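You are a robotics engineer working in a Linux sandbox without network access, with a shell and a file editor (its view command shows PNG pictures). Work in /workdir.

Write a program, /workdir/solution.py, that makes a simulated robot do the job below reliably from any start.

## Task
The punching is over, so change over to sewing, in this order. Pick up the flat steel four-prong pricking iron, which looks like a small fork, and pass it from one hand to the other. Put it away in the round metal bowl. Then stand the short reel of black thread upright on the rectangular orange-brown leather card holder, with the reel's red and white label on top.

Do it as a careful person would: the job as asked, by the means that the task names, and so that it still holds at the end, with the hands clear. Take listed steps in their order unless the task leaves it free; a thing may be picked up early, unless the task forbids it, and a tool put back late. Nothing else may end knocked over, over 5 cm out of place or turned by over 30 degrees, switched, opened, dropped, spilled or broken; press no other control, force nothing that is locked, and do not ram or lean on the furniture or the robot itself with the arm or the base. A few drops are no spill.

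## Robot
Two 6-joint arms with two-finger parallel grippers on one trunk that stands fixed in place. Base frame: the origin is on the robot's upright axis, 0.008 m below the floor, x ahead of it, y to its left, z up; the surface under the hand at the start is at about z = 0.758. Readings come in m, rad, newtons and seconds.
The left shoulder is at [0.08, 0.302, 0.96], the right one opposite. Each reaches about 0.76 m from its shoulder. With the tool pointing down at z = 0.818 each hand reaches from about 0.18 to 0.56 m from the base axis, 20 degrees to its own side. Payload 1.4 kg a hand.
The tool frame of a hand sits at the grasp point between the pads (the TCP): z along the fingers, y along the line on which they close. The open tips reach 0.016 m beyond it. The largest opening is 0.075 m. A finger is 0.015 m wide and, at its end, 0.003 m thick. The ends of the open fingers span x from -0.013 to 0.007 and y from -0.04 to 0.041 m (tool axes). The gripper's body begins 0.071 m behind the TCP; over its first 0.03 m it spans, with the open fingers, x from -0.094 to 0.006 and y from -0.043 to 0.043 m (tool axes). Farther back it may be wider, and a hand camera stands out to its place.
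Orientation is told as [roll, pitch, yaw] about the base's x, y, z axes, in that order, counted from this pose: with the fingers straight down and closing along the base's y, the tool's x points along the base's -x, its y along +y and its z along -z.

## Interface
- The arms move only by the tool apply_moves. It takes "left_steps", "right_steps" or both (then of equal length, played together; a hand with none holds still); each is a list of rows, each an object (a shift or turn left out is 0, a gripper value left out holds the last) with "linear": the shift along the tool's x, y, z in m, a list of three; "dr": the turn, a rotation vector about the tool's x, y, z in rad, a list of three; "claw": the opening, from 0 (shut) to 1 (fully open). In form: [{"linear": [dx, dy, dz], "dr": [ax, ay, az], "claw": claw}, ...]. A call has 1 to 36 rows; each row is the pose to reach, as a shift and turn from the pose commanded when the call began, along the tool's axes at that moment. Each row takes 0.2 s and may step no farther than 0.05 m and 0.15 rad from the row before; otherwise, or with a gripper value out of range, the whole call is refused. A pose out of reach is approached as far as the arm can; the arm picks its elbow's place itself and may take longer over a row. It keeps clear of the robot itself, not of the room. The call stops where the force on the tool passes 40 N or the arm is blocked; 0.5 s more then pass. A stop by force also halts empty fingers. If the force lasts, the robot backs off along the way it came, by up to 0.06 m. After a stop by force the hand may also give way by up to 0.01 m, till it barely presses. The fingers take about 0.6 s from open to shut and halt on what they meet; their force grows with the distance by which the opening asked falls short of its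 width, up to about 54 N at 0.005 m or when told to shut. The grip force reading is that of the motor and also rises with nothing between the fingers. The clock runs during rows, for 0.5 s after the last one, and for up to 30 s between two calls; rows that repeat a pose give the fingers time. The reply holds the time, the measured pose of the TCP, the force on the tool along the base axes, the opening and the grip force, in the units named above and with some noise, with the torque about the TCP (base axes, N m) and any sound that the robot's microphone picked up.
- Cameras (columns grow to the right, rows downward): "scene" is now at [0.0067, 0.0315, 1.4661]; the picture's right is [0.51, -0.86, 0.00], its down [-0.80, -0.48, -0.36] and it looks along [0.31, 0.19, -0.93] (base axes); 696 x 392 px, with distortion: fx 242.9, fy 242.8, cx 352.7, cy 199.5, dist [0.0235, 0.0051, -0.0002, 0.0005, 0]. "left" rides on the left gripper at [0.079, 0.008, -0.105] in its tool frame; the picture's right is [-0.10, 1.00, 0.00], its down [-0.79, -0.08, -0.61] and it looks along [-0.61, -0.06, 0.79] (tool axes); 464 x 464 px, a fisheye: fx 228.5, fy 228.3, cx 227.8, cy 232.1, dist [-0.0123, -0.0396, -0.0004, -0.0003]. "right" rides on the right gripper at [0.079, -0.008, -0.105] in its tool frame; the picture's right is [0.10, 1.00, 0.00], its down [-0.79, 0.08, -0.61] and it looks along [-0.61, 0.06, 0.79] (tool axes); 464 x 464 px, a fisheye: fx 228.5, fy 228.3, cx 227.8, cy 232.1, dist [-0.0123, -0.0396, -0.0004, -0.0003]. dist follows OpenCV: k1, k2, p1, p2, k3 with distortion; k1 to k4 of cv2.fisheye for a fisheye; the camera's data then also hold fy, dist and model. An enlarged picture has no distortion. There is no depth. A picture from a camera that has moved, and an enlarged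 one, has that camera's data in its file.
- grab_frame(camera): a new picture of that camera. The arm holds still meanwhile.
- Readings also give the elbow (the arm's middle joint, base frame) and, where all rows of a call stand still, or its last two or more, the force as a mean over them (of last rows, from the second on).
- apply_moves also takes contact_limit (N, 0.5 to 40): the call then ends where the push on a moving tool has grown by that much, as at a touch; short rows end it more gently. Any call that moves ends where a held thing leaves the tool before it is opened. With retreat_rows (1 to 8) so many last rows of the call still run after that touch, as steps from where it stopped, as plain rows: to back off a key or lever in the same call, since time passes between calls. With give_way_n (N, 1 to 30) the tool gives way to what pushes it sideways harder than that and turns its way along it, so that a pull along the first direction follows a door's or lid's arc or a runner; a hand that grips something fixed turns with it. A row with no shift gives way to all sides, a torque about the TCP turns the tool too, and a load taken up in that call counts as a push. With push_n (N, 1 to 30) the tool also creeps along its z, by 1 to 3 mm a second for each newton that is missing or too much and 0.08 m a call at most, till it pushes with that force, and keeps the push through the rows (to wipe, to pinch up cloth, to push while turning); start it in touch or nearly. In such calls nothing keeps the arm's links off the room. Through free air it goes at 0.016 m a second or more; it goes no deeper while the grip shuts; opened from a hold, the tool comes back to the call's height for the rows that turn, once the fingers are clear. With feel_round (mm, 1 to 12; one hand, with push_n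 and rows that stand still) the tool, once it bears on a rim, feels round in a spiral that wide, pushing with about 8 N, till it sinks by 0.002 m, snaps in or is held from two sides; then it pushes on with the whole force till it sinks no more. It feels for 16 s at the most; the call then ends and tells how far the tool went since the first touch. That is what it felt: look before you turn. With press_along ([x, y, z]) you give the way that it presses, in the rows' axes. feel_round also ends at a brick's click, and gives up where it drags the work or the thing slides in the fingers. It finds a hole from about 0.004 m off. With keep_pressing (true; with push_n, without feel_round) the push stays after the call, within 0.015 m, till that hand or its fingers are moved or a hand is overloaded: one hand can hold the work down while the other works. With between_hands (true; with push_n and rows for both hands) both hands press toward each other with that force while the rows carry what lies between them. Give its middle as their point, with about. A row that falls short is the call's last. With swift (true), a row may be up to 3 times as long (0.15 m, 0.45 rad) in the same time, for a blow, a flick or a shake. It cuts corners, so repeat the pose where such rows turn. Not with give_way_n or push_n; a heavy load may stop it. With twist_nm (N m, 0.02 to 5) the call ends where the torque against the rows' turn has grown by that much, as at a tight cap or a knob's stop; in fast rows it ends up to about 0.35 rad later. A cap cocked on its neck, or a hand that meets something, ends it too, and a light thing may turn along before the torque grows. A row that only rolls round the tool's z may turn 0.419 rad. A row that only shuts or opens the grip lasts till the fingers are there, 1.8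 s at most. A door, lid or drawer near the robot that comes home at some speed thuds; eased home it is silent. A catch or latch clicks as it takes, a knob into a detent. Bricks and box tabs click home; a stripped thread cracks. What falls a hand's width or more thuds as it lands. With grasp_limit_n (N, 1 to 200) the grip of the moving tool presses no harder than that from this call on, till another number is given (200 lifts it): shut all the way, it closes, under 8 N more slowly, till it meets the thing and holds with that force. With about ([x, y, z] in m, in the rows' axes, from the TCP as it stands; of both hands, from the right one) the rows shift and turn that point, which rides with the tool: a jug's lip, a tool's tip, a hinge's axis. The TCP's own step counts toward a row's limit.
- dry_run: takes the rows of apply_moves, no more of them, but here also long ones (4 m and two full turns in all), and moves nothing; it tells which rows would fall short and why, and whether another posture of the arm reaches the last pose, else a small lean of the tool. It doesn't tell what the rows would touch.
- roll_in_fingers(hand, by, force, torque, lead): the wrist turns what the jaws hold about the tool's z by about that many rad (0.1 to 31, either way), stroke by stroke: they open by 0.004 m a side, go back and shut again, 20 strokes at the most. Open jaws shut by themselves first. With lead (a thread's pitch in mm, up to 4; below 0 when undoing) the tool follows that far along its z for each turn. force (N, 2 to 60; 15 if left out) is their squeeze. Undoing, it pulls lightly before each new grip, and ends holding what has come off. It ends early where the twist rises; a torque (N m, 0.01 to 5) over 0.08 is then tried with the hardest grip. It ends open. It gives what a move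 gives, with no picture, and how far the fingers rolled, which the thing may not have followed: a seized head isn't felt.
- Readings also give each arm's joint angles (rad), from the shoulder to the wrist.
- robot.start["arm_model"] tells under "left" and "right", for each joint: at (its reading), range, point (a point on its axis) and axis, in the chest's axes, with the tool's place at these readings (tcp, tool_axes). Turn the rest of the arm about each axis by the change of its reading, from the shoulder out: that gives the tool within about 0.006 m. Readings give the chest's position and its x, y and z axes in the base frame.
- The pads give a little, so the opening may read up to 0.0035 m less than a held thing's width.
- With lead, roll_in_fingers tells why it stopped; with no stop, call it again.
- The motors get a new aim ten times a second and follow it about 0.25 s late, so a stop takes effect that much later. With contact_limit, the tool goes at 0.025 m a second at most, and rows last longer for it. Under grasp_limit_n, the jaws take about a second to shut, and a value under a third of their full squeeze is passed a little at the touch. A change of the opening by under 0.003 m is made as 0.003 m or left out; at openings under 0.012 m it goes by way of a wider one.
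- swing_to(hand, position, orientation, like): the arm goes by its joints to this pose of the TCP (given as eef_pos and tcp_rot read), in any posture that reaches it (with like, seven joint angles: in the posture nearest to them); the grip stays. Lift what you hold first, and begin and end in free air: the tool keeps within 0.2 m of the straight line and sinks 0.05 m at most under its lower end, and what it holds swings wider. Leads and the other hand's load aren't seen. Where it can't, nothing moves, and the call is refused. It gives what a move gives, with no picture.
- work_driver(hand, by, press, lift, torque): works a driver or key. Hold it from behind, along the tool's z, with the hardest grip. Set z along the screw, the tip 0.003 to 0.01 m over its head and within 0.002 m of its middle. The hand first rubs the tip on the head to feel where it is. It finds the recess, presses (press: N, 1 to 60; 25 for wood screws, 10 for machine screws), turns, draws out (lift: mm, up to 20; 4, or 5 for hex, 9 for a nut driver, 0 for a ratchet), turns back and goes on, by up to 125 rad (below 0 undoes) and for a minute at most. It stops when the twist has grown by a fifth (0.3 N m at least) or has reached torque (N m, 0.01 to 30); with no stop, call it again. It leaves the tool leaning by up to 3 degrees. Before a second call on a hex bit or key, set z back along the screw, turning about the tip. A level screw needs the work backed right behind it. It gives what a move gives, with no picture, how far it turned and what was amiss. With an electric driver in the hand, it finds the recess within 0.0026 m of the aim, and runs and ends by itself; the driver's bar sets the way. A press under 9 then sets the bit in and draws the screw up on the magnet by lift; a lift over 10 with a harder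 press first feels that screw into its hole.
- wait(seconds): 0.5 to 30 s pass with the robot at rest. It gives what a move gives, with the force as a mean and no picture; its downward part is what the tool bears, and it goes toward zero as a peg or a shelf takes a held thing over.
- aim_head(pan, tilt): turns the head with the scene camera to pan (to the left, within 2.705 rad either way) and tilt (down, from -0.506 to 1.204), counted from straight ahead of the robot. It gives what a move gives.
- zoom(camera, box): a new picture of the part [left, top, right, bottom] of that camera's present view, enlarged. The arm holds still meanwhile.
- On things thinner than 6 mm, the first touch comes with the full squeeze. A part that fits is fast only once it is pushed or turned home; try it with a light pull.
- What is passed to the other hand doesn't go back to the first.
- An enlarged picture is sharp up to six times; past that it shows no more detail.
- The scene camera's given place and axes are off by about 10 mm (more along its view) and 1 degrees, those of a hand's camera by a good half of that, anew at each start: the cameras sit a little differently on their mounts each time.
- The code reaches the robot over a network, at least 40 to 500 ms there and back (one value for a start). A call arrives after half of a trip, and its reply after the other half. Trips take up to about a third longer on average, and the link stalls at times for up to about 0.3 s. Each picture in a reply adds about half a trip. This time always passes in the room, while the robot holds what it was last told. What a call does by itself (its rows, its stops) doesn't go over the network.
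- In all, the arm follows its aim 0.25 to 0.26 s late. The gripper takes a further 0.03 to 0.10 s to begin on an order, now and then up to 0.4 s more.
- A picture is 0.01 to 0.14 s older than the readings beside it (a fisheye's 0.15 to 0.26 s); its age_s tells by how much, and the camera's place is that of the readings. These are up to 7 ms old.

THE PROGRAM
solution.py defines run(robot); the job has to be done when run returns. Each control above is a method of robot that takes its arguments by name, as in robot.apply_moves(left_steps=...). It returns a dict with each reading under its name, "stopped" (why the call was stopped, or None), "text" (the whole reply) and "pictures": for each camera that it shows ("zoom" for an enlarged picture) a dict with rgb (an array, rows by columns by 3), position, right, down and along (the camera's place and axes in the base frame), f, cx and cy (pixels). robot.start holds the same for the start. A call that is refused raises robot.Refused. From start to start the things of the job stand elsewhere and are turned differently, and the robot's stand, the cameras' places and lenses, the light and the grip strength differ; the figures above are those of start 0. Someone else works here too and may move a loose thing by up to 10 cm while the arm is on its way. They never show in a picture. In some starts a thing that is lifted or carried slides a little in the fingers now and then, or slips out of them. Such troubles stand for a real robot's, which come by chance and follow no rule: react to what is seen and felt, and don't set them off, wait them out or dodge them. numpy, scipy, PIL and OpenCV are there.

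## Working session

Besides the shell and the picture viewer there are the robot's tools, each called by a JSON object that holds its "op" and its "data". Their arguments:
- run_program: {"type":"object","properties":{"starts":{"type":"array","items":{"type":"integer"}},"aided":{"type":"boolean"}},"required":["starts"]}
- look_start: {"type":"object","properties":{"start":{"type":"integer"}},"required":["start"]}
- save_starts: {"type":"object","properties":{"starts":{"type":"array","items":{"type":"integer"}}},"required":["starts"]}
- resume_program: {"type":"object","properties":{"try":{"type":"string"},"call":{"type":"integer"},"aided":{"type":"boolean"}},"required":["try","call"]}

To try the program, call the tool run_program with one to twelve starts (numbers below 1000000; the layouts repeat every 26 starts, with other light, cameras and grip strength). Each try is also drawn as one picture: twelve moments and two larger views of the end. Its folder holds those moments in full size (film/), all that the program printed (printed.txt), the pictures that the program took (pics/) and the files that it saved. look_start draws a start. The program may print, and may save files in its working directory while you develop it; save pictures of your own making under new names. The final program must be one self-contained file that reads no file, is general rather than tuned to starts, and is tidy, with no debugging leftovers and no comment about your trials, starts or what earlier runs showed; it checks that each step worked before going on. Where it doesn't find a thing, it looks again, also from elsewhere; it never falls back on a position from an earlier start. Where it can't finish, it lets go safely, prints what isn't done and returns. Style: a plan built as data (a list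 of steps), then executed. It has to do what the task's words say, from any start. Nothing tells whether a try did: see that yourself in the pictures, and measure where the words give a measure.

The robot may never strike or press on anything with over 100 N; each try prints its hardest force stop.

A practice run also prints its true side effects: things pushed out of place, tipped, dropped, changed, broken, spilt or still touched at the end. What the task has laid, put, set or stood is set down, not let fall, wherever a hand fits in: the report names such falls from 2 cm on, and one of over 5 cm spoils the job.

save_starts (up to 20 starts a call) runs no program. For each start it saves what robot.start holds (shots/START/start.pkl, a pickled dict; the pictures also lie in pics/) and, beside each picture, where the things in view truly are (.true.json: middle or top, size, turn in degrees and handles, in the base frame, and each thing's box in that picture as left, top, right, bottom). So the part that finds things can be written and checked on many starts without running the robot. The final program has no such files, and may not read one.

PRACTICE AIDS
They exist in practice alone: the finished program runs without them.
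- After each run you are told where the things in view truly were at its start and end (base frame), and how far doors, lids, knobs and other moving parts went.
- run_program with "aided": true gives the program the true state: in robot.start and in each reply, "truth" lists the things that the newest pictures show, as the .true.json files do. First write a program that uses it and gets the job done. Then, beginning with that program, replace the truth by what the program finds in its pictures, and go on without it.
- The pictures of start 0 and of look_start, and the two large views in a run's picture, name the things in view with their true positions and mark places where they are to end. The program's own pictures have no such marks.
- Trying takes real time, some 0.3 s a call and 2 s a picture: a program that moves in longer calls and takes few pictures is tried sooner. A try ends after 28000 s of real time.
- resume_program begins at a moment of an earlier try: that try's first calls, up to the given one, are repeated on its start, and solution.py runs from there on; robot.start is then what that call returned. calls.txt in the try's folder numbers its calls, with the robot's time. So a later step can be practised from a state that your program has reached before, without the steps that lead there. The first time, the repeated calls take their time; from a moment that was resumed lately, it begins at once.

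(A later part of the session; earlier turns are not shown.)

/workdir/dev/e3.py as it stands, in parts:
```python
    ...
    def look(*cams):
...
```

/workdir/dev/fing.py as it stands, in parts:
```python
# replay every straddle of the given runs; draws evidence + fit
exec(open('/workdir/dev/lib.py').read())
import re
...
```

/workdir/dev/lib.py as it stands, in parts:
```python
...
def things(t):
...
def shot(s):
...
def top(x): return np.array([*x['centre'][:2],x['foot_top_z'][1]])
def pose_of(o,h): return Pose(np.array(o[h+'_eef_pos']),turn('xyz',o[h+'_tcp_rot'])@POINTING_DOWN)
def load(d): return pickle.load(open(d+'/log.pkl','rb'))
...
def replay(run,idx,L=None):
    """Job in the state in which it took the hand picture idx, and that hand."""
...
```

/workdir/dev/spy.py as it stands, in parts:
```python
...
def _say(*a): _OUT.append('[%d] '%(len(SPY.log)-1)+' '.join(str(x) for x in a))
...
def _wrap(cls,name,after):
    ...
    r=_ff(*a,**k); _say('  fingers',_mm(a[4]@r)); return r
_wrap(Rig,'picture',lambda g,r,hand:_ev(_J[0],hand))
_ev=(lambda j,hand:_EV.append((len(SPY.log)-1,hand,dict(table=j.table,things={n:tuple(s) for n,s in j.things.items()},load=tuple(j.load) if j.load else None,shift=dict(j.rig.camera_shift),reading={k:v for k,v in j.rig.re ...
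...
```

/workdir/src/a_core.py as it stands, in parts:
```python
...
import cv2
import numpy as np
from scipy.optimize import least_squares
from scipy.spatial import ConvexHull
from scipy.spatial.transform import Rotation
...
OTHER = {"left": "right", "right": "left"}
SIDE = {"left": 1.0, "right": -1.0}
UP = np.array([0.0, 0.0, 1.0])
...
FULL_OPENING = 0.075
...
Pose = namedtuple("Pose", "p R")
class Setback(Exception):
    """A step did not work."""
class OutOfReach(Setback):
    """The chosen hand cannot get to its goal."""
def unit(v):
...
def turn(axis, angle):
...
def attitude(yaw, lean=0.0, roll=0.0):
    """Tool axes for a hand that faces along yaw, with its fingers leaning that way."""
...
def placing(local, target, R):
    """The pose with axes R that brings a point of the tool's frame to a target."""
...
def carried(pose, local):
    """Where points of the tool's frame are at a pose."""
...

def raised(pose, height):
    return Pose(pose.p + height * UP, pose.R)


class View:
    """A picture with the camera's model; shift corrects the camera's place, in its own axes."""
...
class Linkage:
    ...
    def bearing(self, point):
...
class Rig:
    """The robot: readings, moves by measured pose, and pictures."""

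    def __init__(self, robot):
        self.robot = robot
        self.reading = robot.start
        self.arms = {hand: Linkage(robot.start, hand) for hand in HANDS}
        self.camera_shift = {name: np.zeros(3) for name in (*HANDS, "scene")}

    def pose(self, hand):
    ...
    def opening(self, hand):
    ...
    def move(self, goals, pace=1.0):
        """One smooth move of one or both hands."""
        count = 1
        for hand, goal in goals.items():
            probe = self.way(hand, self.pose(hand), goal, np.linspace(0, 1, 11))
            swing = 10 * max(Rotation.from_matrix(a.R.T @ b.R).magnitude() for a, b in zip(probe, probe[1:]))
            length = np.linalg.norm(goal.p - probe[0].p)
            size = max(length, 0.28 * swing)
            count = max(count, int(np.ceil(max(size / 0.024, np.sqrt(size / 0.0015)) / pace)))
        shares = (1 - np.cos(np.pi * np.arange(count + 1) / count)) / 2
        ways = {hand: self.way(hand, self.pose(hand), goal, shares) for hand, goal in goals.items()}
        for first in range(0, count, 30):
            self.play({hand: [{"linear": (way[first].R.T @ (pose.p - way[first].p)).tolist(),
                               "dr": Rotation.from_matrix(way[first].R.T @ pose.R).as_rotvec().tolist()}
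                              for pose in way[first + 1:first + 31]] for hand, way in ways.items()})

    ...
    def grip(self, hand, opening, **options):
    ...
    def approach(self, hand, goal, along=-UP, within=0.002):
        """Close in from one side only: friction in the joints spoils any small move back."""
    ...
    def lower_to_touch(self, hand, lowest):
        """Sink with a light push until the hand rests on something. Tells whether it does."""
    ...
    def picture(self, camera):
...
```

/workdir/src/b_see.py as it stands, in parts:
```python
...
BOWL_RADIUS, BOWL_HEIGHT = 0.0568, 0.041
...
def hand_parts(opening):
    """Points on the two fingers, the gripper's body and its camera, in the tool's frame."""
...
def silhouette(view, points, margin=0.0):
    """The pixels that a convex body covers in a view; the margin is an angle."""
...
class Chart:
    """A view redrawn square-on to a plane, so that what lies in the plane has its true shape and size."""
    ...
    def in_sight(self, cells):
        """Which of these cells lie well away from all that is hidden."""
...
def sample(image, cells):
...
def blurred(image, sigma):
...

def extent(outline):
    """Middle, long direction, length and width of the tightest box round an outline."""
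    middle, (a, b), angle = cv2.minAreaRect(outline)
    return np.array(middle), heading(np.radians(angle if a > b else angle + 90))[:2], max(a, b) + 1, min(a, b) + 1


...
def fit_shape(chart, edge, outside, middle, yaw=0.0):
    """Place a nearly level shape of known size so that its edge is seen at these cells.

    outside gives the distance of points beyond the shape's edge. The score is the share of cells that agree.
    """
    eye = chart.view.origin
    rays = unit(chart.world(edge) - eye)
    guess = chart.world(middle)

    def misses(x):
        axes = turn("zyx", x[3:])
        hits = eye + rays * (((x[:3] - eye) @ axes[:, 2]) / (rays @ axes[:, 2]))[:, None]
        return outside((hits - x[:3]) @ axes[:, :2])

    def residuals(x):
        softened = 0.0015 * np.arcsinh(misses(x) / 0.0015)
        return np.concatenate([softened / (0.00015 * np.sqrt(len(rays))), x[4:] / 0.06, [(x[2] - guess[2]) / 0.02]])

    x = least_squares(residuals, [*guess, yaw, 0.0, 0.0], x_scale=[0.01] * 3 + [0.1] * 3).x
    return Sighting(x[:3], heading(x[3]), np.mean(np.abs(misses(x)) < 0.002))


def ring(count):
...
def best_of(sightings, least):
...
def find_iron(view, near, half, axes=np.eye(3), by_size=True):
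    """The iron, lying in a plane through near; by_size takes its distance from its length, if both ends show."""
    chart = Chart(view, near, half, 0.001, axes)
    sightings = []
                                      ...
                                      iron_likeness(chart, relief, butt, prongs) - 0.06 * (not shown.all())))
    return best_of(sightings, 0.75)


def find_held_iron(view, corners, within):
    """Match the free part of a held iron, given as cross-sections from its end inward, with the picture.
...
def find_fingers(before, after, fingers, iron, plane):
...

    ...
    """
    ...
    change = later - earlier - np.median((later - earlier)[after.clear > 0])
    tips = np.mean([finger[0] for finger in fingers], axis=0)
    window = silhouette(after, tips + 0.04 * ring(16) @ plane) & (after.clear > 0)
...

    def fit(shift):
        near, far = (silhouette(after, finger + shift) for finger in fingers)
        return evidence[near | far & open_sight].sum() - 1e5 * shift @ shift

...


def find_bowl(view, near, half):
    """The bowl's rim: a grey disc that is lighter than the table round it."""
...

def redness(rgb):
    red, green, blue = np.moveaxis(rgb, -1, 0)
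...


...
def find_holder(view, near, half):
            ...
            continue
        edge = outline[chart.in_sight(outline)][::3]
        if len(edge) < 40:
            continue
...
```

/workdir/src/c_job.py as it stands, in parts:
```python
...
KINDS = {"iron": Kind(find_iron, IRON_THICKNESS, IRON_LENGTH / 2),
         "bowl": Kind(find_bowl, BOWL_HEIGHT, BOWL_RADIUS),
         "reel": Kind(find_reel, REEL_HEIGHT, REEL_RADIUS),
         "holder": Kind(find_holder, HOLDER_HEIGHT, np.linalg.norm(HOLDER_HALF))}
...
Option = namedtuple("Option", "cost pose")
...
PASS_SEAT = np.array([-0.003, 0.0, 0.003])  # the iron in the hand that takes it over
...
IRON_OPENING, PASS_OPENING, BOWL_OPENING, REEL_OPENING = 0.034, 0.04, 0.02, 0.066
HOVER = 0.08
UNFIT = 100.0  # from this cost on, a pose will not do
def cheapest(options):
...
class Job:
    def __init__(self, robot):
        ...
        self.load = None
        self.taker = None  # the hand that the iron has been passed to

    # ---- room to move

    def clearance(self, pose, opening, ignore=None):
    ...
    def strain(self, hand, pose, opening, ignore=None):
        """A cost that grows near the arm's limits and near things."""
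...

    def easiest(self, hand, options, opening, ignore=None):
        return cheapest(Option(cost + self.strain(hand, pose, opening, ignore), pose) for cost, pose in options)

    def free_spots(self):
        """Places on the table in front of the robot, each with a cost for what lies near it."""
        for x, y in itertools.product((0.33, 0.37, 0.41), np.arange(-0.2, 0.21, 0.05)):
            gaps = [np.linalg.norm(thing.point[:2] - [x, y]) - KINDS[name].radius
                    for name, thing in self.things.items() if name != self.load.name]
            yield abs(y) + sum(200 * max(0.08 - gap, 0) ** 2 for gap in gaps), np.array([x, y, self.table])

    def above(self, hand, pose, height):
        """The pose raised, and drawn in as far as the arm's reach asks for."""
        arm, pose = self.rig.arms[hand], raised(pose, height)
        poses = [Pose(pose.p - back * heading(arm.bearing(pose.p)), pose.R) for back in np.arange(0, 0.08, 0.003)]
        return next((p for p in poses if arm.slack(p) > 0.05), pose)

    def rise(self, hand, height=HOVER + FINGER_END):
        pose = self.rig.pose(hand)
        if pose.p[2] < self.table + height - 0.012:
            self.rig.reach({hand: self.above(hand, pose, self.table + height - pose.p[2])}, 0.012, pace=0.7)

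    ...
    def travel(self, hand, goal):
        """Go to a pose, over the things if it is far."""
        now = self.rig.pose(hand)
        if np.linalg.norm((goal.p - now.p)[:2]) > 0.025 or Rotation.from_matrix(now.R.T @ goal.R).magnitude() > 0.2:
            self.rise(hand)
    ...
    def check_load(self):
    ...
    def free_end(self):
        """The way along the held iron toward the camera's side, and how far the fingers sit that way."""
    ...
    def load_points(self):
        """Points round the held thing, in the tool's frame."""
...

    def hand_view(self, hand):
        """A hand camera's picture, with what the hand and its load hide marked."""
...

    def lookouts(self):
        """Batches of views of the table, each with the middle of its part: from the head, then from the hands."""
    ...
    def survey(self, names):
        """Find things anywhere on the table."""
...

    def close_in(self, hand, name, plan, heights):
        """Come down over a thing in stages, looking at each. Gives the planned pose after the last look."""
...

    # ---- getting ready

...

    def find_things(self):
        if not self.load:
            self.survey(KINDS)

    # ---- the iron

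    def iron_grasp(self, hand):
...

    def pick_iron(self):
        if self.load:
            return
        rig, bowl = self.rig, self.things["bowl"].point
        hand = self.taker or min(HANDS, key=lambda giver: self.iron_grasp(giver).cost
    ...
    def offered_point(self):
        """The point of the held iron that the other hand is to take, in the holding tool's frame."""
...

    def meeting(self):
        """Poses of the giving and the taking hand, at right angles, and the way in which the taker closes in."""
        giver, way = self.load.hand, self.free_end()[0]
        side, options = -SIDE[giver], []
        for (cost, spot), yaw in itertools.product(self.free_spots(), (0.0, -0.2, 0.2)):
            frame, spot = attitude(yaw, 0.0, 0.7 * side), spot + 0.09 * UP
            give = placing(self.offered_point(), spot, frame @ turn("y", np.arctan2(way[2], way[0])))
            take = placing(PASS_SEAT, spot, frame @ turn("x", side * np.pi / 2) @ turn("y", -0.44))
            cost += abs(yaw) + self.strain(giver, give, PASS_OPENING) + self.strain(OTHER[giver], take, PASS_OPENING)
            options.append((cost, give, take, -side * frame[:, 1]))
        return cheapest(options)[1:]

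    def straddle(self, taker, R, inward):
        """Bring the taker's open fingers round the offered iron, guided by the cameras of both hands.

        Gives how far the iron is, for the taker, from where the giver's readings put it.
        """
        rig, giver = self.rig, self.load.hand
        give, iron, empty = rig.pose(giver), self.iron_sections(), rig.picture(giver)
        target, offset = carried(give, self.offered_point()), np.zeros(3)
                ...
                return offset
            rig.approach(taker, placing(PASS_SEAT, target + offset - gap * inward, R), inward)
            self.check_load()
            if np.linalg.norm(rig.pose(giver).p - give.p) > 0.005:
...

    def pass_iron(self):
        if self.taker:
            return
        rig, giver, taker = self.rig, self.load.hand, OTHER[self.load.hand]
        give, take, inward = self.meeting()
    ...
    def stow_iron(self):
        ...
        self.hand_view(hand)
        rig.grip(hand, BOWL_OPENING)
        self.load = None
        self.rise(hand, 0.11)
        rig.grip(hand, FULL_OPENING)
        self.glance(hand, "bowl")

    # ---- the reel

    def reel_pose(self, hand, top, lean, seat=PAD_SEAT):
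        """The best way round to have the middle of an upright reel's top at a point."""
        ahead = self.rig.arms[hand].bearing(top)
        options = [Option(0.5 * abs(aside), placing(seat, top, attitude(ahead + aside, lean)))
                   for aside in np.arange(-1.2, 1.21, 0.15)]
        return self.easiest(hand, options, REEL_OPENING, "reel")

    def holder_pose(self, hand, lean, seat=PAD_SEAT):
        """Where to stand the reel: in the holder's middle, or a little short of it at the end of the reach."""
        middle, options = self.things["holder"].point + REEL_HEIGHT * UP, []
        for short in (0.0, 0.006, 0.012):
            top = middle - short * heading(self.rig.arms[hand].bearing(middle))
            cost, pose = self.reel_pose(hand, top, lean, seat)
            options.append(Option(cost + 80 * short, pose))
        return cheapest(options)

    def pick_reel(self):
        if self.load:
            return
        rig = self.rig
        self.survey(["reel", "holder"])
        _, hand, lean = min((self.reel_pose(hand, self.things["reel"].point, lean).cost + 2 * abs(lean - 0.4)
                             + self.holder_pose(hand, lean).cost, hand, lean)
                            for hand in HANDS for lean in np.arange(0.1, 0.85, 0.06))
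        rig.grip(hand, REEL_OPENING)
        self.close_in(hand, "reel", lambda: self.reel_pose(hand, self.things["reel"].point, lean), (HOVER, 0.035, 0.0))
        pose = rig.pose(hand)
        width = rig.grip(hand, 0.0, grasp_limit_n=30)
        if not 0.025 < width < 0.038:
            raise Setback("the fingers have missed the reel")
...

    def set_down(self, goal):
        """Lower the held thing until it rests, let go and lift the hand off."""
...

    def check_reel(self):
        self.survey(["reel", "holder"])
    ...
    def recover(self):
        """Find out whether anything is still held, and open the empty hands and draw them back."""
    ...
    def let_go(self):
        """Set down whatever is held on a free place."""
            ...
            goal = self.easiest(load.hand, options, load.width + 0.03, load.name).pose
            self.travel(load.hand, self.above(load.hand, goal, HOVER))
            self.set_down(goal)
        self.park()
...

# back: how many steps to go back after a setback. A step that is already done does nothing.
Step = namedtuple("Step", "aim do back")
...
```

View /workdir/dev/v.png

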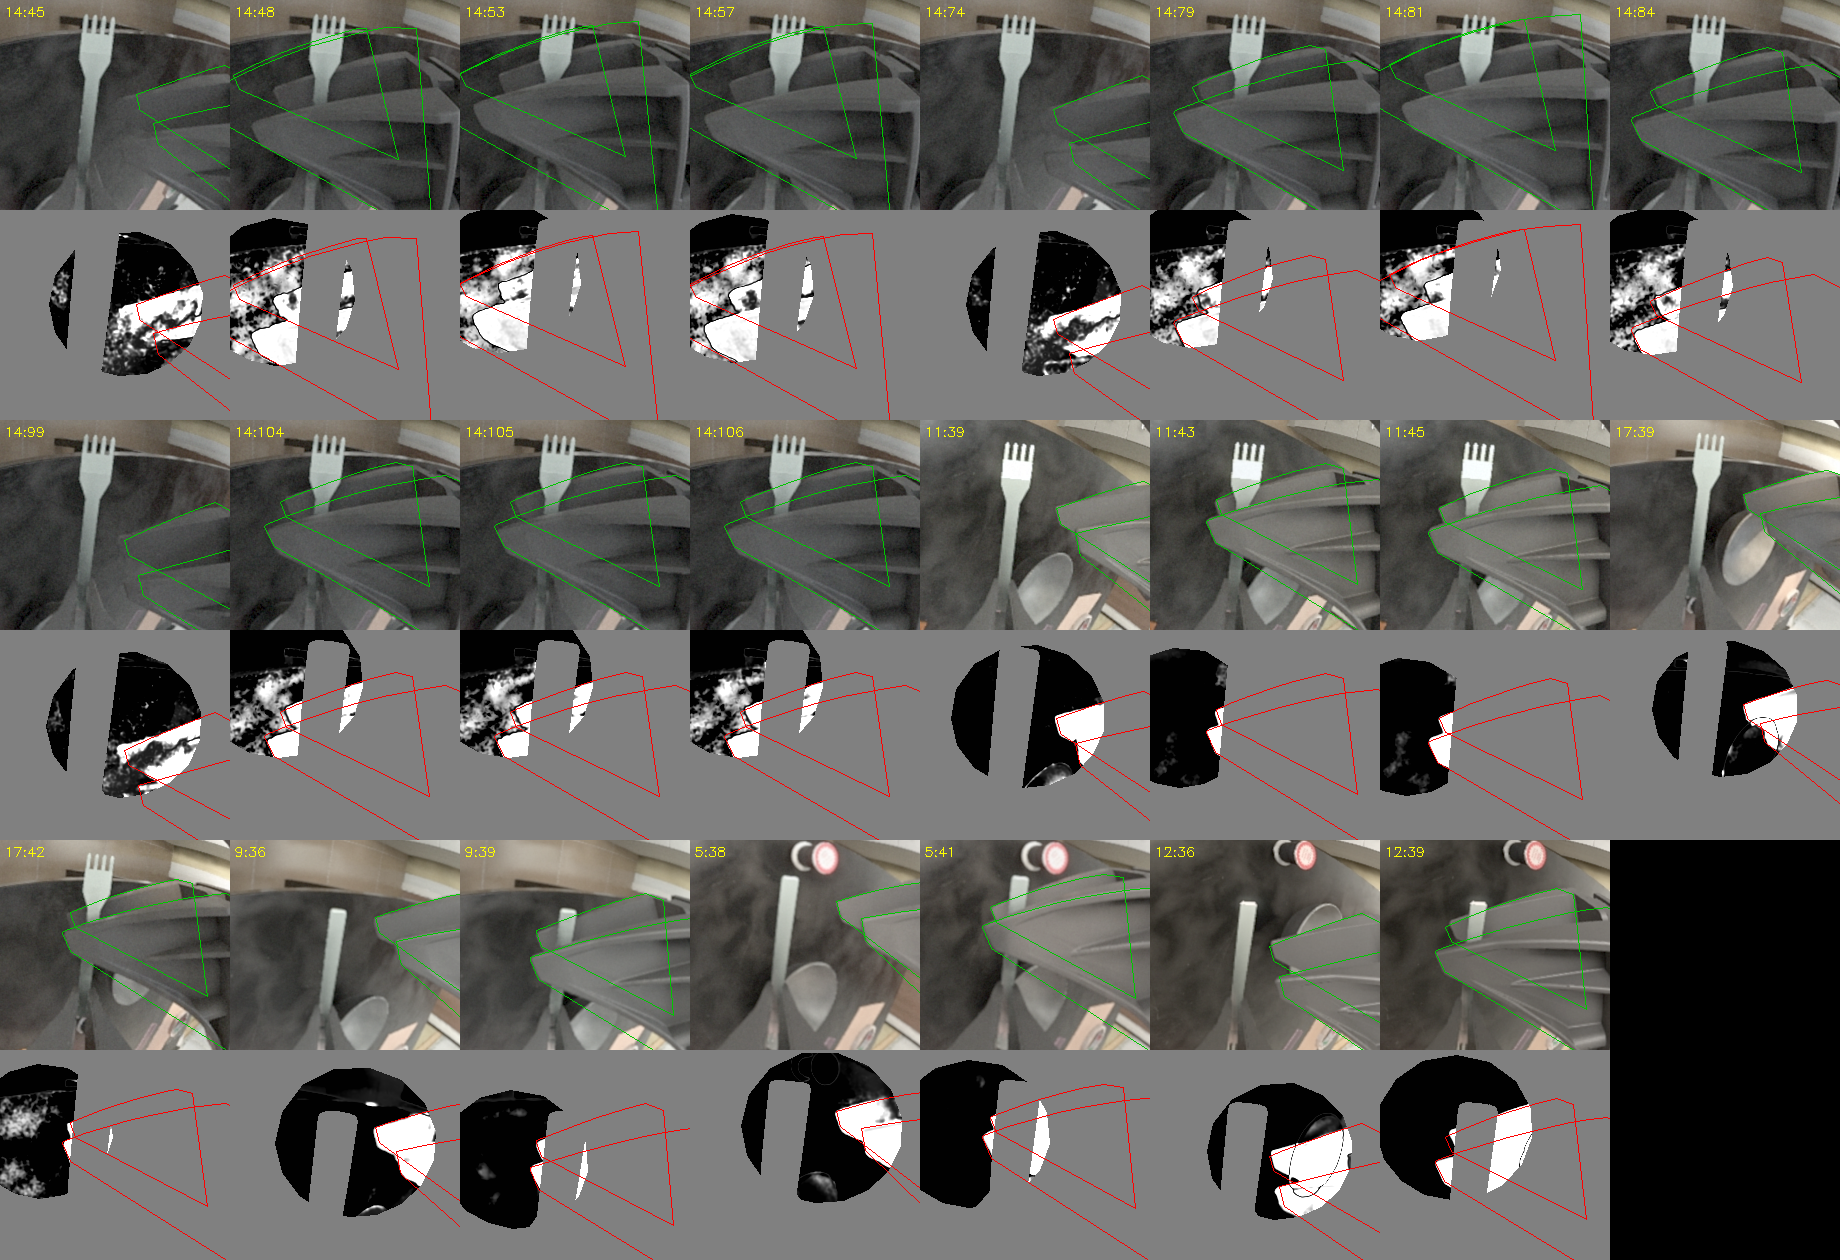

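```bash
cd /workdir && python - <<'EOF'
s=open('src/b_see.py').read()
a=s.index('    tips = np.mean([finger[0]'); b=s.index('    def fit(shift):\n        near, far')
s=s[:a]+'''    on_iron = np.any([silhouette(after, np.vstack(pair)) for pair in zip(iron, iron[1:])], axis=0)
    pads = np.mean([finger[0] for finger in fingers], axis=0) - [0.008, 0.012] @ plane
    window = silhouette(after, pads + 0.04 * ring(16) @ plane) & (after.clear > 0)
    grey = np.median(later[silhouette(after, fingers[0]) & (after.clear > 0)])
    as_finger = bell(later - grey, 0.25)
    as_background = 0.5 * bell(change, 0.06) + 0.5 * bell(change + 0.15, 0.15) + 0.02  # unchanged, or shaded
    evidence = window * np.clip(np.log(as_finger / as_background + 1e-6), -3, 3)

'''+s[b:]
s=s.replace("evidence[near | far & open_sight].sum() - 1e5 * shift @ shift","evidence[near | far & ~on_iron].sum() - 1e6 * shift @ shift")
s=s.replace('''def extent(outline):''','''def bell(deviation, spread):
    return np.exp(-0.5 * (deviation / spread) ** 2) / spread


def extent(outline):''')
open('src/b_see.py','w').write(s)
s=open('src/c_job.py').read()
a=s.index('    def hand_view('); b=s.index('    def lookouts(')
s=s[:a]+'''    def hand_view(self, hand, *held):
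        """A hand camera's picture, with what the hand and any held points hide marked."""
        view, pose = self.rig.picture(hand), self.rig.pose(hand)
        rows, columns = np.indices(view.clear.shape)
        view.clear[np.hypot(rows - rows.mean(), columns - columns.mean()) > 0.48 * len(rows)] = 0
        for part in (*hand_parts(self.rig.opening(hand))[:3], *held):
            view.clear[silhouette(view, carried(pose, part), 0.02)] = 0
        return view

    def glance(self, hand, name):
        """Look for a thing with a hand's camera, where it was and round about."""
        view = self.hand_view(hand, self.load_points()) if self.load else self.hand_view(hand)
        kind = KINDS[name]
        seen = kind.find(view, self.things[name].point, kind.radius + 0.15)
        if seen:
            self.things[name] = seen = kind.find(view, seen.point, kind.radius + 0.035) or seen
            self.table = seen.point[2] - kind.height
        return seen

'''+s[b:]
open('src/c_job.py','w').write(s)
EOF
python dev/fing.py 8 runs/010_start{3,4,6,7,8,10} ; python dev/fing.py 8 runs/010_start14 runs/010_start11 runs/010_start17 runs/010_start9 runs/010_start5 runs/010_start12
```

```text
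runs/010_start3 T[  4. -14.  -0.]0.98 T[  6. -15.   1.]0.97 G[ 12. -15.   1.] G[ 11. -15.  -1.]
runs/010_start4 T[-1. -9. -1.]0.96 T[  2. -10.   1.]0.96 G[  2. -10.   4.] G[  3. -10.   5.]
runs/010_start6 T[-1. -7. -1.]0.94 T[-6. -5. -2.]0.91 G[ 3. -5.  2.] G[ 3. -5.  0.]
runs/010_start7 T[-1.  5.  0.]0.97 T[2. 5. 2.]0.95 G[-2.  5. 12.] G[-1.  5. 15.]
runs/010_start8 T[2. 5. 1.]0.97 T[-2.  5. -1.]0.94 G[5. 5. 7.] G[5. 5. 9.]
runs/010_start10 T[-3.  1. -0.]0.98 T[1. 0. 1.]0.97 G[ 2.  0. 10.] G[ 1.  0. 11.]
runs/010_start14 T[  1. -13.  -1.]0.9 T[  1. -13.  -1.]None G[  8. -13.  -1.] G[  8. -13. -11.] G[  9. -13. -11.] G[  7. -13. -12.]
runs/010_start14 T[ -8. -12.  -2.]0.81 T[ -8. -12.  -2.]None G[  7. -12.   2.] G[  8. -12. -10.] G[  8. -12. -10.] G[  6. -12. -11.]
runs/010_start14 T[-10. -11.  -2.]0.82 T[-10. -11.  -2.]None G[  9. -11.  -7.] G[  9. -11. -11.] G[  9. -11. -11.] G[  9. -11. -11.]
runs/010_start11 T[7. 1. 1.]0.86 T[-4.  2. -3.]0.86 G[ 5.  2. 12.] G[ 2.  2. 16.] G[-0.  2. 15.]
runs/010_start17 T[ 0. 10.  1.]0.97 T[-5. 10. -2.]0.93 G[-1. 10. 10.] G[-1. 10. 14.]
runs/010_start9 T[13.  5.  3.]0.79 T[ 3. 11. -1.]0.95 G[ 1. 11. 11.] G[-0. 11. 14.]
runs/010_start5 T[ 5. -0.  1.]0.98 T[5. 3. 2.]0.96 G[ 0.  3. 12.] G[ 1.  3. 14.]
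runs/010_start12 T[ -1. -13.  -1.]0.98 T[  2. -15.   1.]0.97 G[  7. -15.  -7.] G[  7. -15.  -7.]
```

View /workdir/dev/v.png

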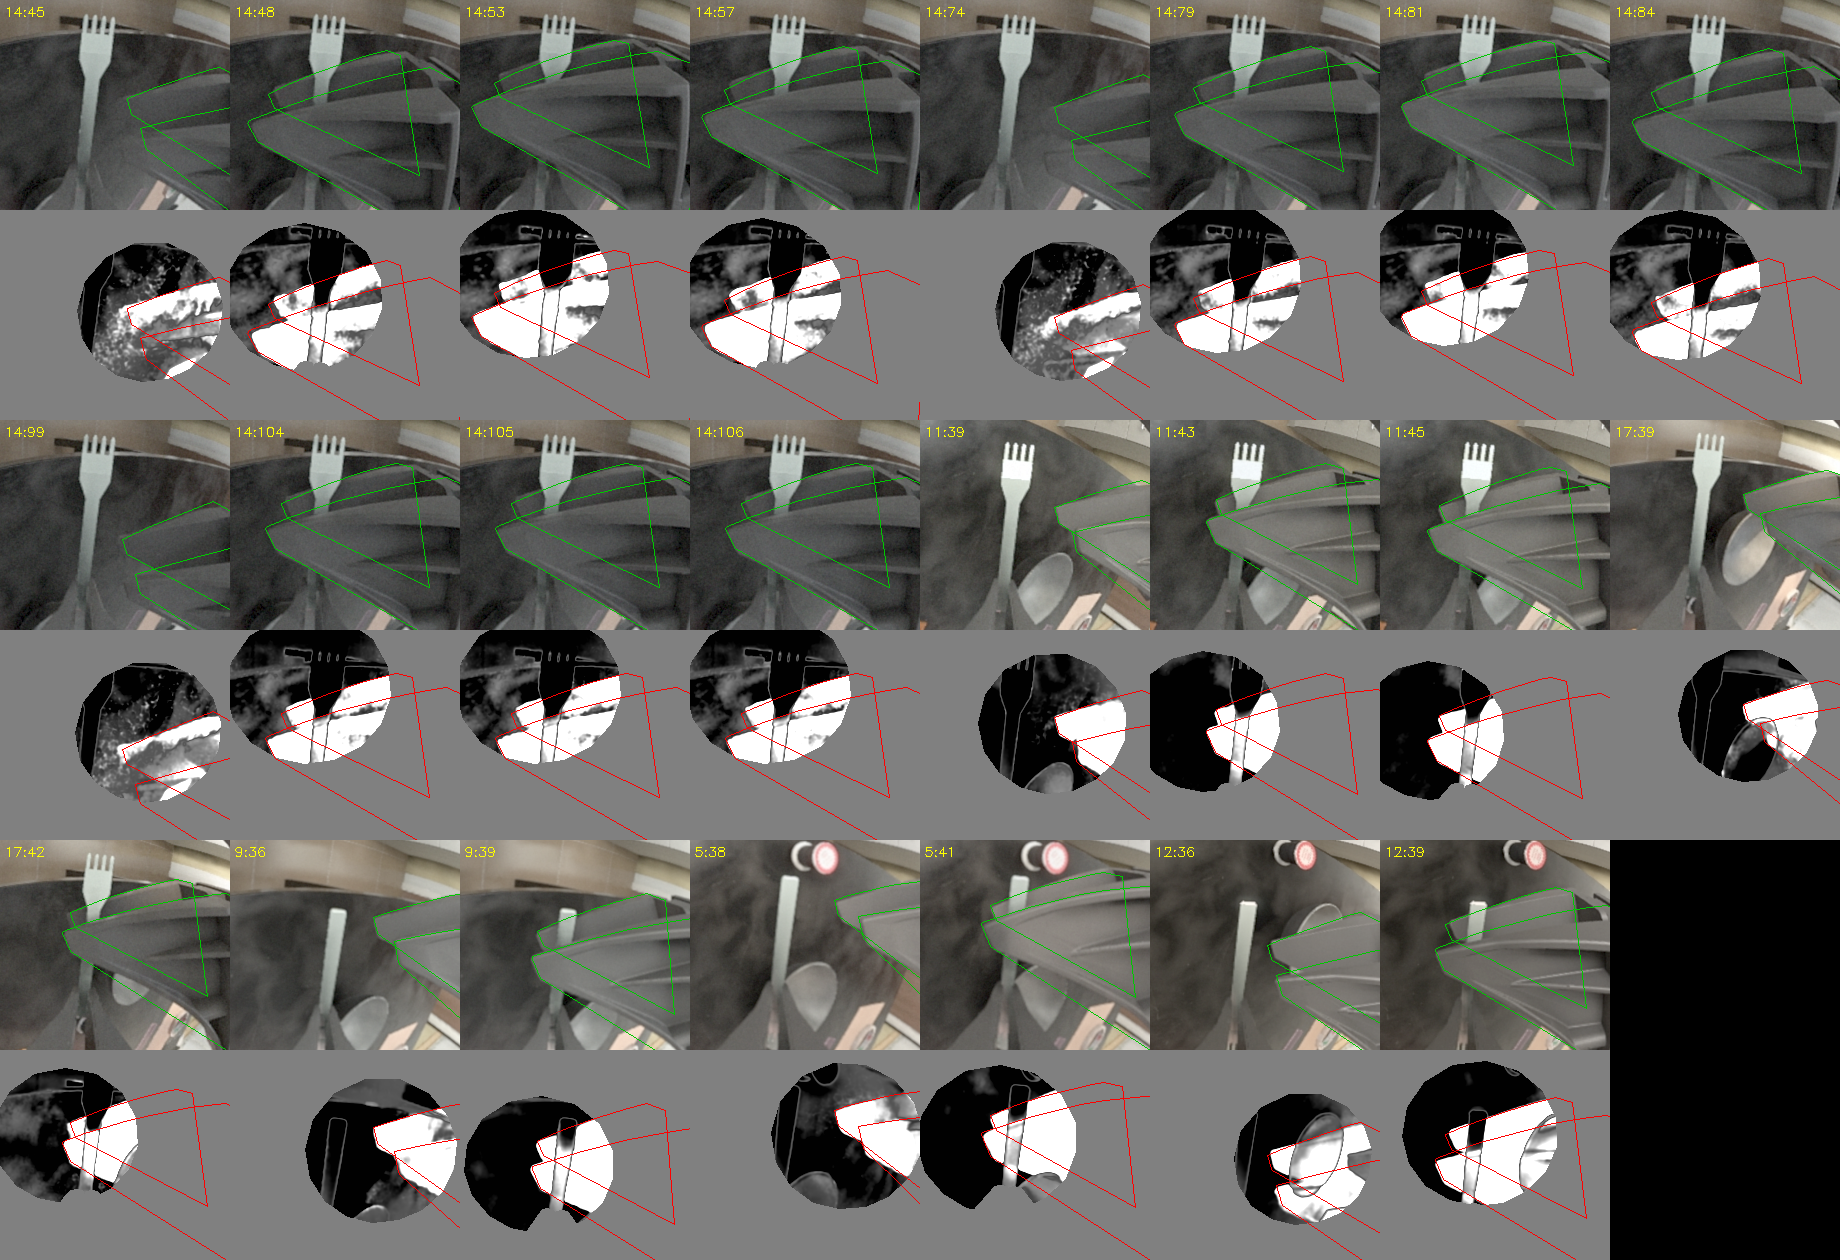

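```bash
cd /workdir && args=""; for d in runs/010_* runs/009_start1 runs/009_start23; do i=$(grep 'bowl (at' $d/trace.txt | tail -1 | sed 's/^\[\([0-9]*\)\].*/\1/'); k=$(python -c "
import pickle;print(max(i for i,h,s in pickle.load(open('$d/ev.pkl','rb')) if i<$i))"); args="$args $(basename $d):$k,$i"; done; echo $args; python dev/crop.py 8 130 90 340 310 1.1 $args
```

```text
010_start10:55,59 010_start11:60,65 010_start12:53,57 010_start14:119,124 010_start17:58,63 010_start3:58,62 010_start4:66,70 010_start5:55,60 010_start6:54,58 010_start7:57,62 010_start8:53,58 010_start9:53,58 009_start1:51,57 009_start23:59,65
```

View /workdir/dev/v.png

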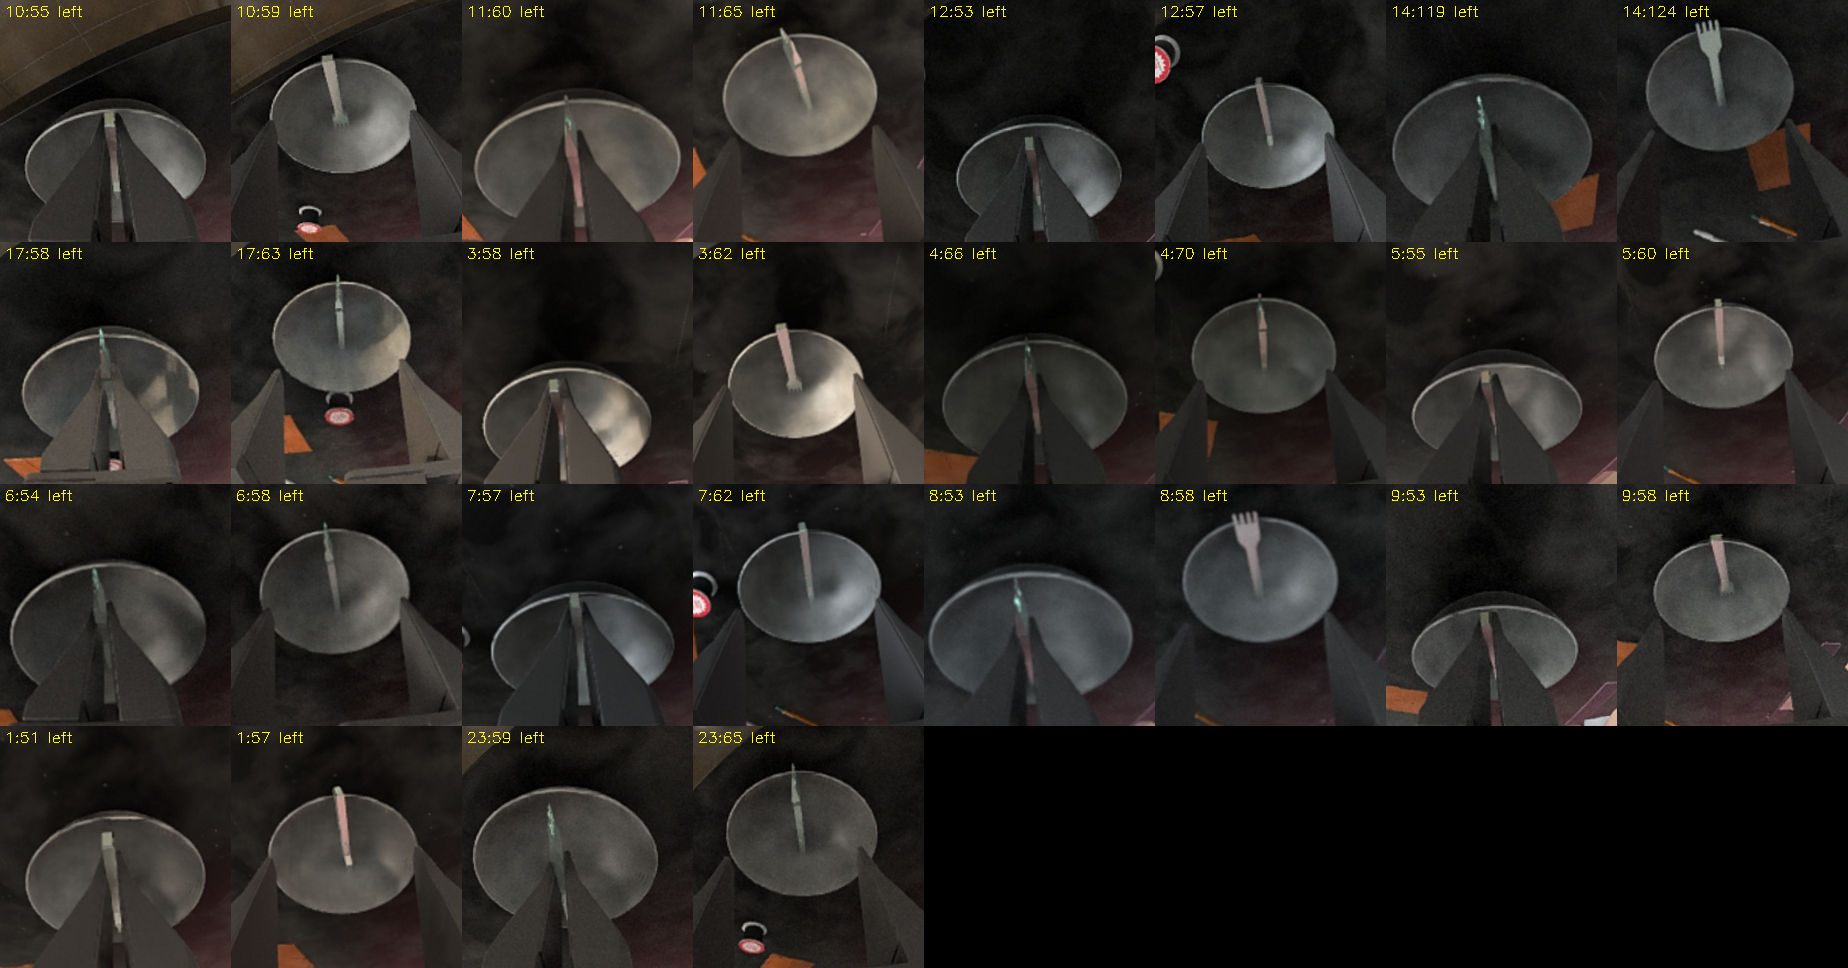

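```bash
cd /workdir && python - <<'EOF'
s=open('src/b_see.py').read()
s=s.replace('''        return outside((hits - x[:3]) @ axes[:, :2])
''','''        return outside((hits - x[:3]) @ axes[:, :2]) / farther(x)
''')
s=s.replace('''    def misses(x):
        axes = turn("zyx", x[3:])''','''    def farther(x):
        return np.linalg.norm(x[:3] - eye) / np.linalg.norm(guess - eye)

    def misses(x):
        axes = turn("zyx", x[3:])''')
s=s.replace("np.mean(np.abs(misses(x)) < 0.002))","np.mean(np.abs(misses(x)) < 0.002) * (0.72 < farther(x) < 1.35))")
s=s.replace('''        edge = outline[chart.in_sight(outline)][::3]
''','''        sides = ConvexHull(outline).equations
        outermost = (outline @ sides[:, :2].T + sides[:, 2]).max(axis=1) * chart.step > -0.004
        edge = outline[chart.in_sight(outline) & outermost][::3]
''')
s=s.replace('''def redness(rgb):''','''def bar_in_bowl(view, rim):
    """How much the brightest straight bar inside the bowl stands out from both its sides."""
    chart = Chart(view, rim, BOWL_RADIUS, 0.001)
    light, middle = np.log(blurred(chart.rgb.mean(axis=2), 0.8) + 10), BOWL_RADIUS / chart.step
    grid = np.stack(np.meshgrid(*[np.arange(-50.0, 51.0)] * 2), axis=-1)
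    ridges = []
    for angle in np.arange(0.0, np.pi, 0.08):
        cells = middle + grid @ turn("z", angle)[:2, :2]
        usable = (np.linalg.norm(grid, axis=-1) < 52) & (sample(chart.clear, cells) > 0.5)
        turned = np.where(usable, sample(light, cells), np.nan)
        ridge = np.nan_to_num(turned[7:-7] - np.maximum(turned[:-14], turned[14:]))
        ridges.append(np.quantile(sliding_window_view(ridge, 41, axis=1)[:, ::4], 0.25, axis=-1).max())
    return max(ridges)


def redness(rgb):''')
s=s.replace("    return best_of(sightings, 0.75)\n\n\ndef find_fingers","    return best_of(sightings, 0.7)\n\n\ndef find_fingers")
open('src/b_see.py','w').write(s)
s=open('src/a_core.py').read()
s=s.replace("import numpy as np\n","import numpy as np\nfrom numpy.lib.stride_tricks import sliding_window_view\n")
open('src/a_core.py','w').write(s)

s=open('src/c_job.py').read()
def sub(a,b,new):
    global s
    i=s.index(a); k=s.index(b,i); s=s[:i]+new+s[k:]
s=s.replace('''has been passed to
''','''has been passed to
        self.stowed = False
        self.meetings = 0
''')
sub('    def easiest(','    def above(','''    def easiest(self, hand, options, opening, ignore=None):
        """The best option with its strain added; a hand that is nearly there is not turned without need."""
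        now = self.rig.pose(hand)
        return cheapest(Option(cost + self.strain(hand, pose, opening, ignore)
                               + 4 * max(swing(now, pose) - 0.1, 0) * (np.linalg.norm(pose.p - now.p) < 0.1), pose)
                        for cost, pose in options)

    def crowding(self, spot):
        """A cost for the things that lie near a place on the table."""
        gaps = [np.linalg.norm((thing.point - spot)[:2]) - KINDS[name].radius
                for name, thing in self.things.items() if name != self.load.name]
        return sum(200 * max(0.08 - gap, 0) ** 2 for gap in gaps)

    def free_spots(self):
        """Places on the table in front of the robot, each with its cost."""
        for x, y in itertools.product((0.33, 0.37, 0.41), np.arange(-0.2, 0.21, 0.05)):
            spot = np.array([x, y, self.table])
            yield abs(y) + self.crowding(spot), spot

''')
s=s.replace("Rotation.from_matrix(now.R.T @ goal.R).magnitude() > 0.2","swing(now, goal) > 0.2")
sub('    def close_in(','    # ---- getting ready','''    def look_again(self, hand, name):
        """Find a thing that has gone from the hand's view. Tells whether it is still where it was."""
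        earlier = self.things[name].point
        self.rise(hand, 0.14)
        if not self.glance(hand, name):
            self.survey([name])
        return np.linalg.norm((self.things[name].point - earlier)[:2]) < 0.012

    def close_in(self, hand, name, plan, heights):
        """Come down over a thing in stages, looking at each. Gives the planned pose after the last look."""
        for _ in range(5):
            goal = plan().pose
            self.travel(hand, self.above(hand, goal, heights[0]))
            for stage, height in enumerate((*heights[1:], None)):
                self.check_load()
                if not self.glance(hand, name):
                    if self.look_again(hand, name) and stage:
                        heights = heights[:stage]
                    break
                earlier, (cost, goal) = goal, plan()
                if cost >= UNFIT:
                    raise OutOfReach(f"the {hand} hand has no way to the {name}")
                aside = np.linalg.norm((goal.p - earlier.p)[:2])
                if aside > (0.012 if height is None else 0.025) or swing(earlier, goal) > 0.35:
                    break
                if height is None:
                    return goal
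                self.rig.approach(hand, self.above(hand, goal, height), within=0.003)
        raise Setback(f"the hand does not come to rest over the {name}")

''')
sub('    def find_things(','    # ---- the iron','''    def find_things(self):
        self.stowed = bool(self.taker) and self.iron_in_bowl()
        if not self.stowed:
            self.survey(KINDS)

''')
s=s.replace('''    def pick_iron(self):
        if self.load:
            return
''','''    def pick_iron(self):
''').replace('''    def pass_iron(self):
        if self.taker:
            return
''','''    def pass_iron(self):
''').replace('''    def pick_reel(self):
        if self.load:
            return
''','''    def pick_reel(self):
''')
sub('    def meeting(','    def straddle(','''    def meeting(self):
        """Poses of the giving and the taking hand, at right angles, and the way in which the taker closes in.

        The table is to be bare under the iron and behind it as the taker sees it. Each new try faces another way.
        """
        giver, way = self.load.hand, self.free_end()[0]
        side, options = -SIDE[giver], []
        frame = attitude((0.0, 0.25, -0.25)[self.meetings % 3], 0.0, 0.7 * side)
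        self.meetings += 1
        for cost, spot in self.free_spots():
            give = placing(self.offered_point(), spot + 0.09 * UP, frame @ turn("y", np.arctan2(way[2], way[0])))
            take = placing(PASS_SEAT, spot + 0.09 * UP, frame @ turn("x", side * np.pi / 2) @ turn("y", -0.44))
            sight = take.R @ [-0.5, 0.0, 1.0]
            cost += 0.3 * self.crowding(spot - 0.07 * sight / sight[2])
            cost += self.strain(giver, give, PASS_OPENING) + self.strain(OTHER[giver], take, PASS_OPENING)
            options.append((cost, give, take, -side * frame[:, 1]))
        return cheapest(options)[1:]

''')
s=s.replace('''            rig.approach(taker, placing(PASS_SEAT, target + offset - gap * inward, R), inward)
''','''            goal = placing(PASS_SEAT, target + offset - gap * inward, R)
            rig.approach(taker, goal, unit(goal.p - rig.pose(taker).p))
''')
sub('        self.hand_view(hand)\n        rig.grip(hand, BOWL_OPENING)','    # ---- the reel','''        rig.grip(hand, BOWL_OPENING)
        self.load = None
        self.rise(hand, 0.11)

    def iron_in_bowl(self):
        """Look into the bowl with the taker's camera, if need be from several sides."""
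        hand = self.taker
        self.rig.grip(hand, FULL_OPENING)
        for aside, lean in ((0.0, 0.2), (0.5, 0.1), (-0.5, 0.4)):
            rim = self.things["bowl"].point
            pose = Pose(rim, attitude(self.rig.arms[hand].bearing(rim) + aside, lean))
            self.travel(hand, self.above(hand, pose, HOVER))
            view = self.hand_view(hand)
            seen = find_bowl(view, rim, 0.2)
            self.things["bowl"] = seen or self.things["bowl"]
            if seen and bar_in_bowl(view, seen.point) > 0.07:
                return True
        return False

    def check_iron(self):
        self.stowed = self.iron_in_bowl()
        if not self.stowed:
            raise Setback("the iron is not in the bowl")

''')
sub('        _, hand, lean = min((','        width = rig.grip(hand, 0.0, grasp_limit_n=30)','''        _, hand, lean = min((self.reel_pose(hand, self.things["reel"].point, lean).cost + 2 * abs(lean - 0.4)
                             + min(self.holder_pose(hand, lean).cost, UNFIT / 2), hand, lean)
                            for hand in HANDS for lean in np.arange(0.1, 0.85, 0.06))
        rig.grip(hand, REEL_OPENING)
        rig.approach(hand, self.close_in(hand, "reel", lambda: self.reel_pose(hand, self.things["reel"].point, lean),
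                                         (HOVER, 0.035, 0.01)))
        pose = rig.pose(hand)
''')
sub('    def set_down(','    def check_reel(','''    def set_down(self):
        """Lower the held thing until it rests, let go and lift the hand off."""
        rig, load = self.rig, self.load
        if not rig.lower_to_touch(load.hand, self.table - 0.01):
            raise Setback(f"the {load.name} does not come to rest")
        self.check_load()
        rig.grip(load.hand, load.width + 0.03)
        self.load = None
        self.rise(load.hand, 0.11)

    def stand_reel(self):
        hand, lean, seat = self.load.hand, np.arcsin(-self.load.axis[0]), self.load.point
        try:
            goal = self.close_in(hand, "holder", lambda: self.holder_pose(hand, lean, seat), (0.06, 0.035, 0.018))
        except OutOfReach:
            self.let_go()
            raise
        self.rig.approach(hand, raised(goal, 0.01))
        self.set_down()

''')
s=s.replace('''            self.travel(load.hand, self.above(load.hand, goal, HOVER))
            self.set_down(goal)''','''            self.travel(load.hand, self.above(load.hand, goal, HOVER))
            self.set_down()''')
i=s.index('# back: how many steps')
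s=s[:i]+'''# needed: whether there is still something for the step to do. back: how many steps to go back after a setback.
Step = namedtuple("Step", "aim do needed back", defaults=(lambda job: True, 0))
PLAN = [
    Step("calibrate the hands' cameras", Job.calibrate_cameras),
    Step("find the things", Job.find_things, lambda job: not job.load),
    Step("pick up the pricking iron", Job.pick_iron, lambda job: not (job.load or job.stowed), back=1),
    Step("pass the iron to the other hand", Job.pass_iron, lambda job: not job.taker, back=2),
    Step("put the iron in the bowl", Job.stow_iron, lambda job: not job.stowed, back=3),
    Step("see the iron lie in the bowl", Job.check_iron, lambda job: not job.stowed, back=4),
    Step("pick up the reel", Job.pick_reel, lambda job: not job.load),
    Step("stand the reel on the card holder", Job.stand_reel, back=1),
    Step("clear the hands and see the reel stand", Job.check_reel, back=2),
]
TRIES = 5


def run(robot):
    job, index, setbacks, shaken = Job(robot), 0, Counter(), False
    while index < len(PLAN) and max(setbacks.values(), default=0) < TRIES:
        step = PLAN[index]
        try:
            if shaken:
                job.recover()
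            shaken = False
            if step.needed(job):
                step.do(job)
            index += 1
        except (Setback, robot.Refused) as trouble:
            print(f"Trying to {step.aim}: {trouble}.")
            setbacks[step.aim] += 1
            index -= 0 if shaken else step.back
            shaken = True
    if index < len(PLAN):
        try:
            job.recover()
            job.let_go()
        except (Setback, robot.Refused) as trouble:
            print(f"Trying to let go: {trouble}.")
        print("Not done: " + "; ".join(step.aim for step in PLAN[index:] if step.needed(job)) + ".")
'''
open('src/c_job.py','w').write(s)
s=open('src/a_core.py').read()
s=s.replace('''def raised(pose, height):''','''def swing(start, goal):
    return Rotation.from_matrix(start.R.T @ goal.R).magnitude()


def raised(pose, height):''')
s=s.replace('''            swing = 10 * max(Rotation.from_matrix(a.R.T @ b.R).magnitude() for a, b in zip(probe, probe[1:]))
            length = np.linalg.norm(goal.p - probe[0].p)
            size = max(length, 0.28 * swing)
''','''            size = max(np.linalg.norm(goal.p - probe[0].p), 2.8 * max(map(swing, probe, probe[1:])))
''')
open('src/a_core.py','w').write(s)
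s=open('dev/spy.py').read()
s=s.replace("_wrap(Rig,'picture'",'''_bb=bar_in_bowl
def bar_in_bowl(*a,**k):
    r=_bb(*a,**k); _say('  bar',round(r,2)); return r
_wrap(Rig,'picture\'''')
open('dev/spy.py','w').write(s)
EOF
cat > dev/x.py <<'EOF'
exec(open('/workdir/dev/lib.py').read())
import re
for run in sorted(glob.glob('runs/010_*'))+['runs/009_start1','runs/009_start23']:
    i=int(re.findall(r'\[(\d+)\] glance \w+ bowl \(at',open(run+'/trace.txt').read())[-1])
    j,h=replay(run,i); v=j.hand_view(h); b=find_bowl(v,j.things['bowl'].point,.2); t=time.time()
    print(run,round(bar_in_bowl(v,b.point),3),round(time.time()-t,2))
out=[]
for s in range(40):
    d,th=shot(s)
    if 'bowl' not in th: continue
    for h in HANDS:
        v=View(d['pictures'][h]); p=pose_of(d,h)
        for part in hand_parts(.075)[:3]: v.clear[silhouette(v,carried(p,part),.06)]=0
        b=find_bowl(v,top(th['bowl']),.1)
        if b: out.append((s,round(bar_in_bowl(v,b.point),3)))
print(*out)
EOF
python dev/x.py | sed 's/np.float[0-9]*//g'; cat src/*.py dev/spy.py > solution.py
```

```text
runs/010_start10 0.58 0.04
runs/010_start11 0.373 0.04
runs/010_start12 0.404 0.04
runs/010_start14 0.777 0.04
runs/010_start17 0.644 0.04
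runs/010_start3 0.742 0.04
runs/010_start4 0.61 0.04
runs/010_start5 0.338 0.04
runs/010_start6 0.322 0.04
runs/010_start7 0.408 0.04
runs/010_start8 0.379 0.04
runs/010_start9 0.645 0.04
runs/009_start1 0.639 0.04
runs/009_start23 0.525 0.04
(0, (0.033)) (0, (0.032)) (1, (0.025)) (1, (0.099)) (2, (0.065)) (3, (0.0)) (3, (0.017)) (4, (0.025)) (4, (0.103)) (5, (0.02)) (5, (0.093)) (6, (0.01)) (6, (0.031)) (7, (0.046)) (7, (0.048)) (8, (0.036)) (8, (0.056)) (9, (0.037)) (10, (0.038)) (10, (0.044)) (11, (0.032)) (11, (0.046)) (12, (0.036)) (12, (0.025)) (13, (0.024)) (13, (0.02)) (14, (0.031)) (15, (0.033)) (15, (0.026)) (16, (0.039)) (17, (0.016)) (17, (0.021)) (18, (0.033)) (19, (0.027)) (20, (0.046)) (20, (0.047)) (21, (0.02)) (21, (0.036)) (22, (0.06)) (23, (0.037)) (23, (0.062)) (24, (0.043)) (24, (0.036)) (25, (0.0)) (25, (0.01)) (26, (0.026)) (26, (0.042)) (27, (0.033)) (27, (0.024)) (28, (0.0)) (28, (0.032)) (29, (0.0)) (29, (0.033)) (30, (0.026)) (30, (0.04)) (31, (0.022)) (31, (0.055)) (32, (0.005)) (32, (0.034)) (33, (0.019)) (33, (0.033)) (34, (0.044)) (34, (0.05)) (35, (0.075)) (36, (0.03)) (36, (0.034)) (37, (0.034)) (37, (0.036)) (38, (0.032)) (38, (0.019)) (39, (0.018)) (39, (0.043))
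```

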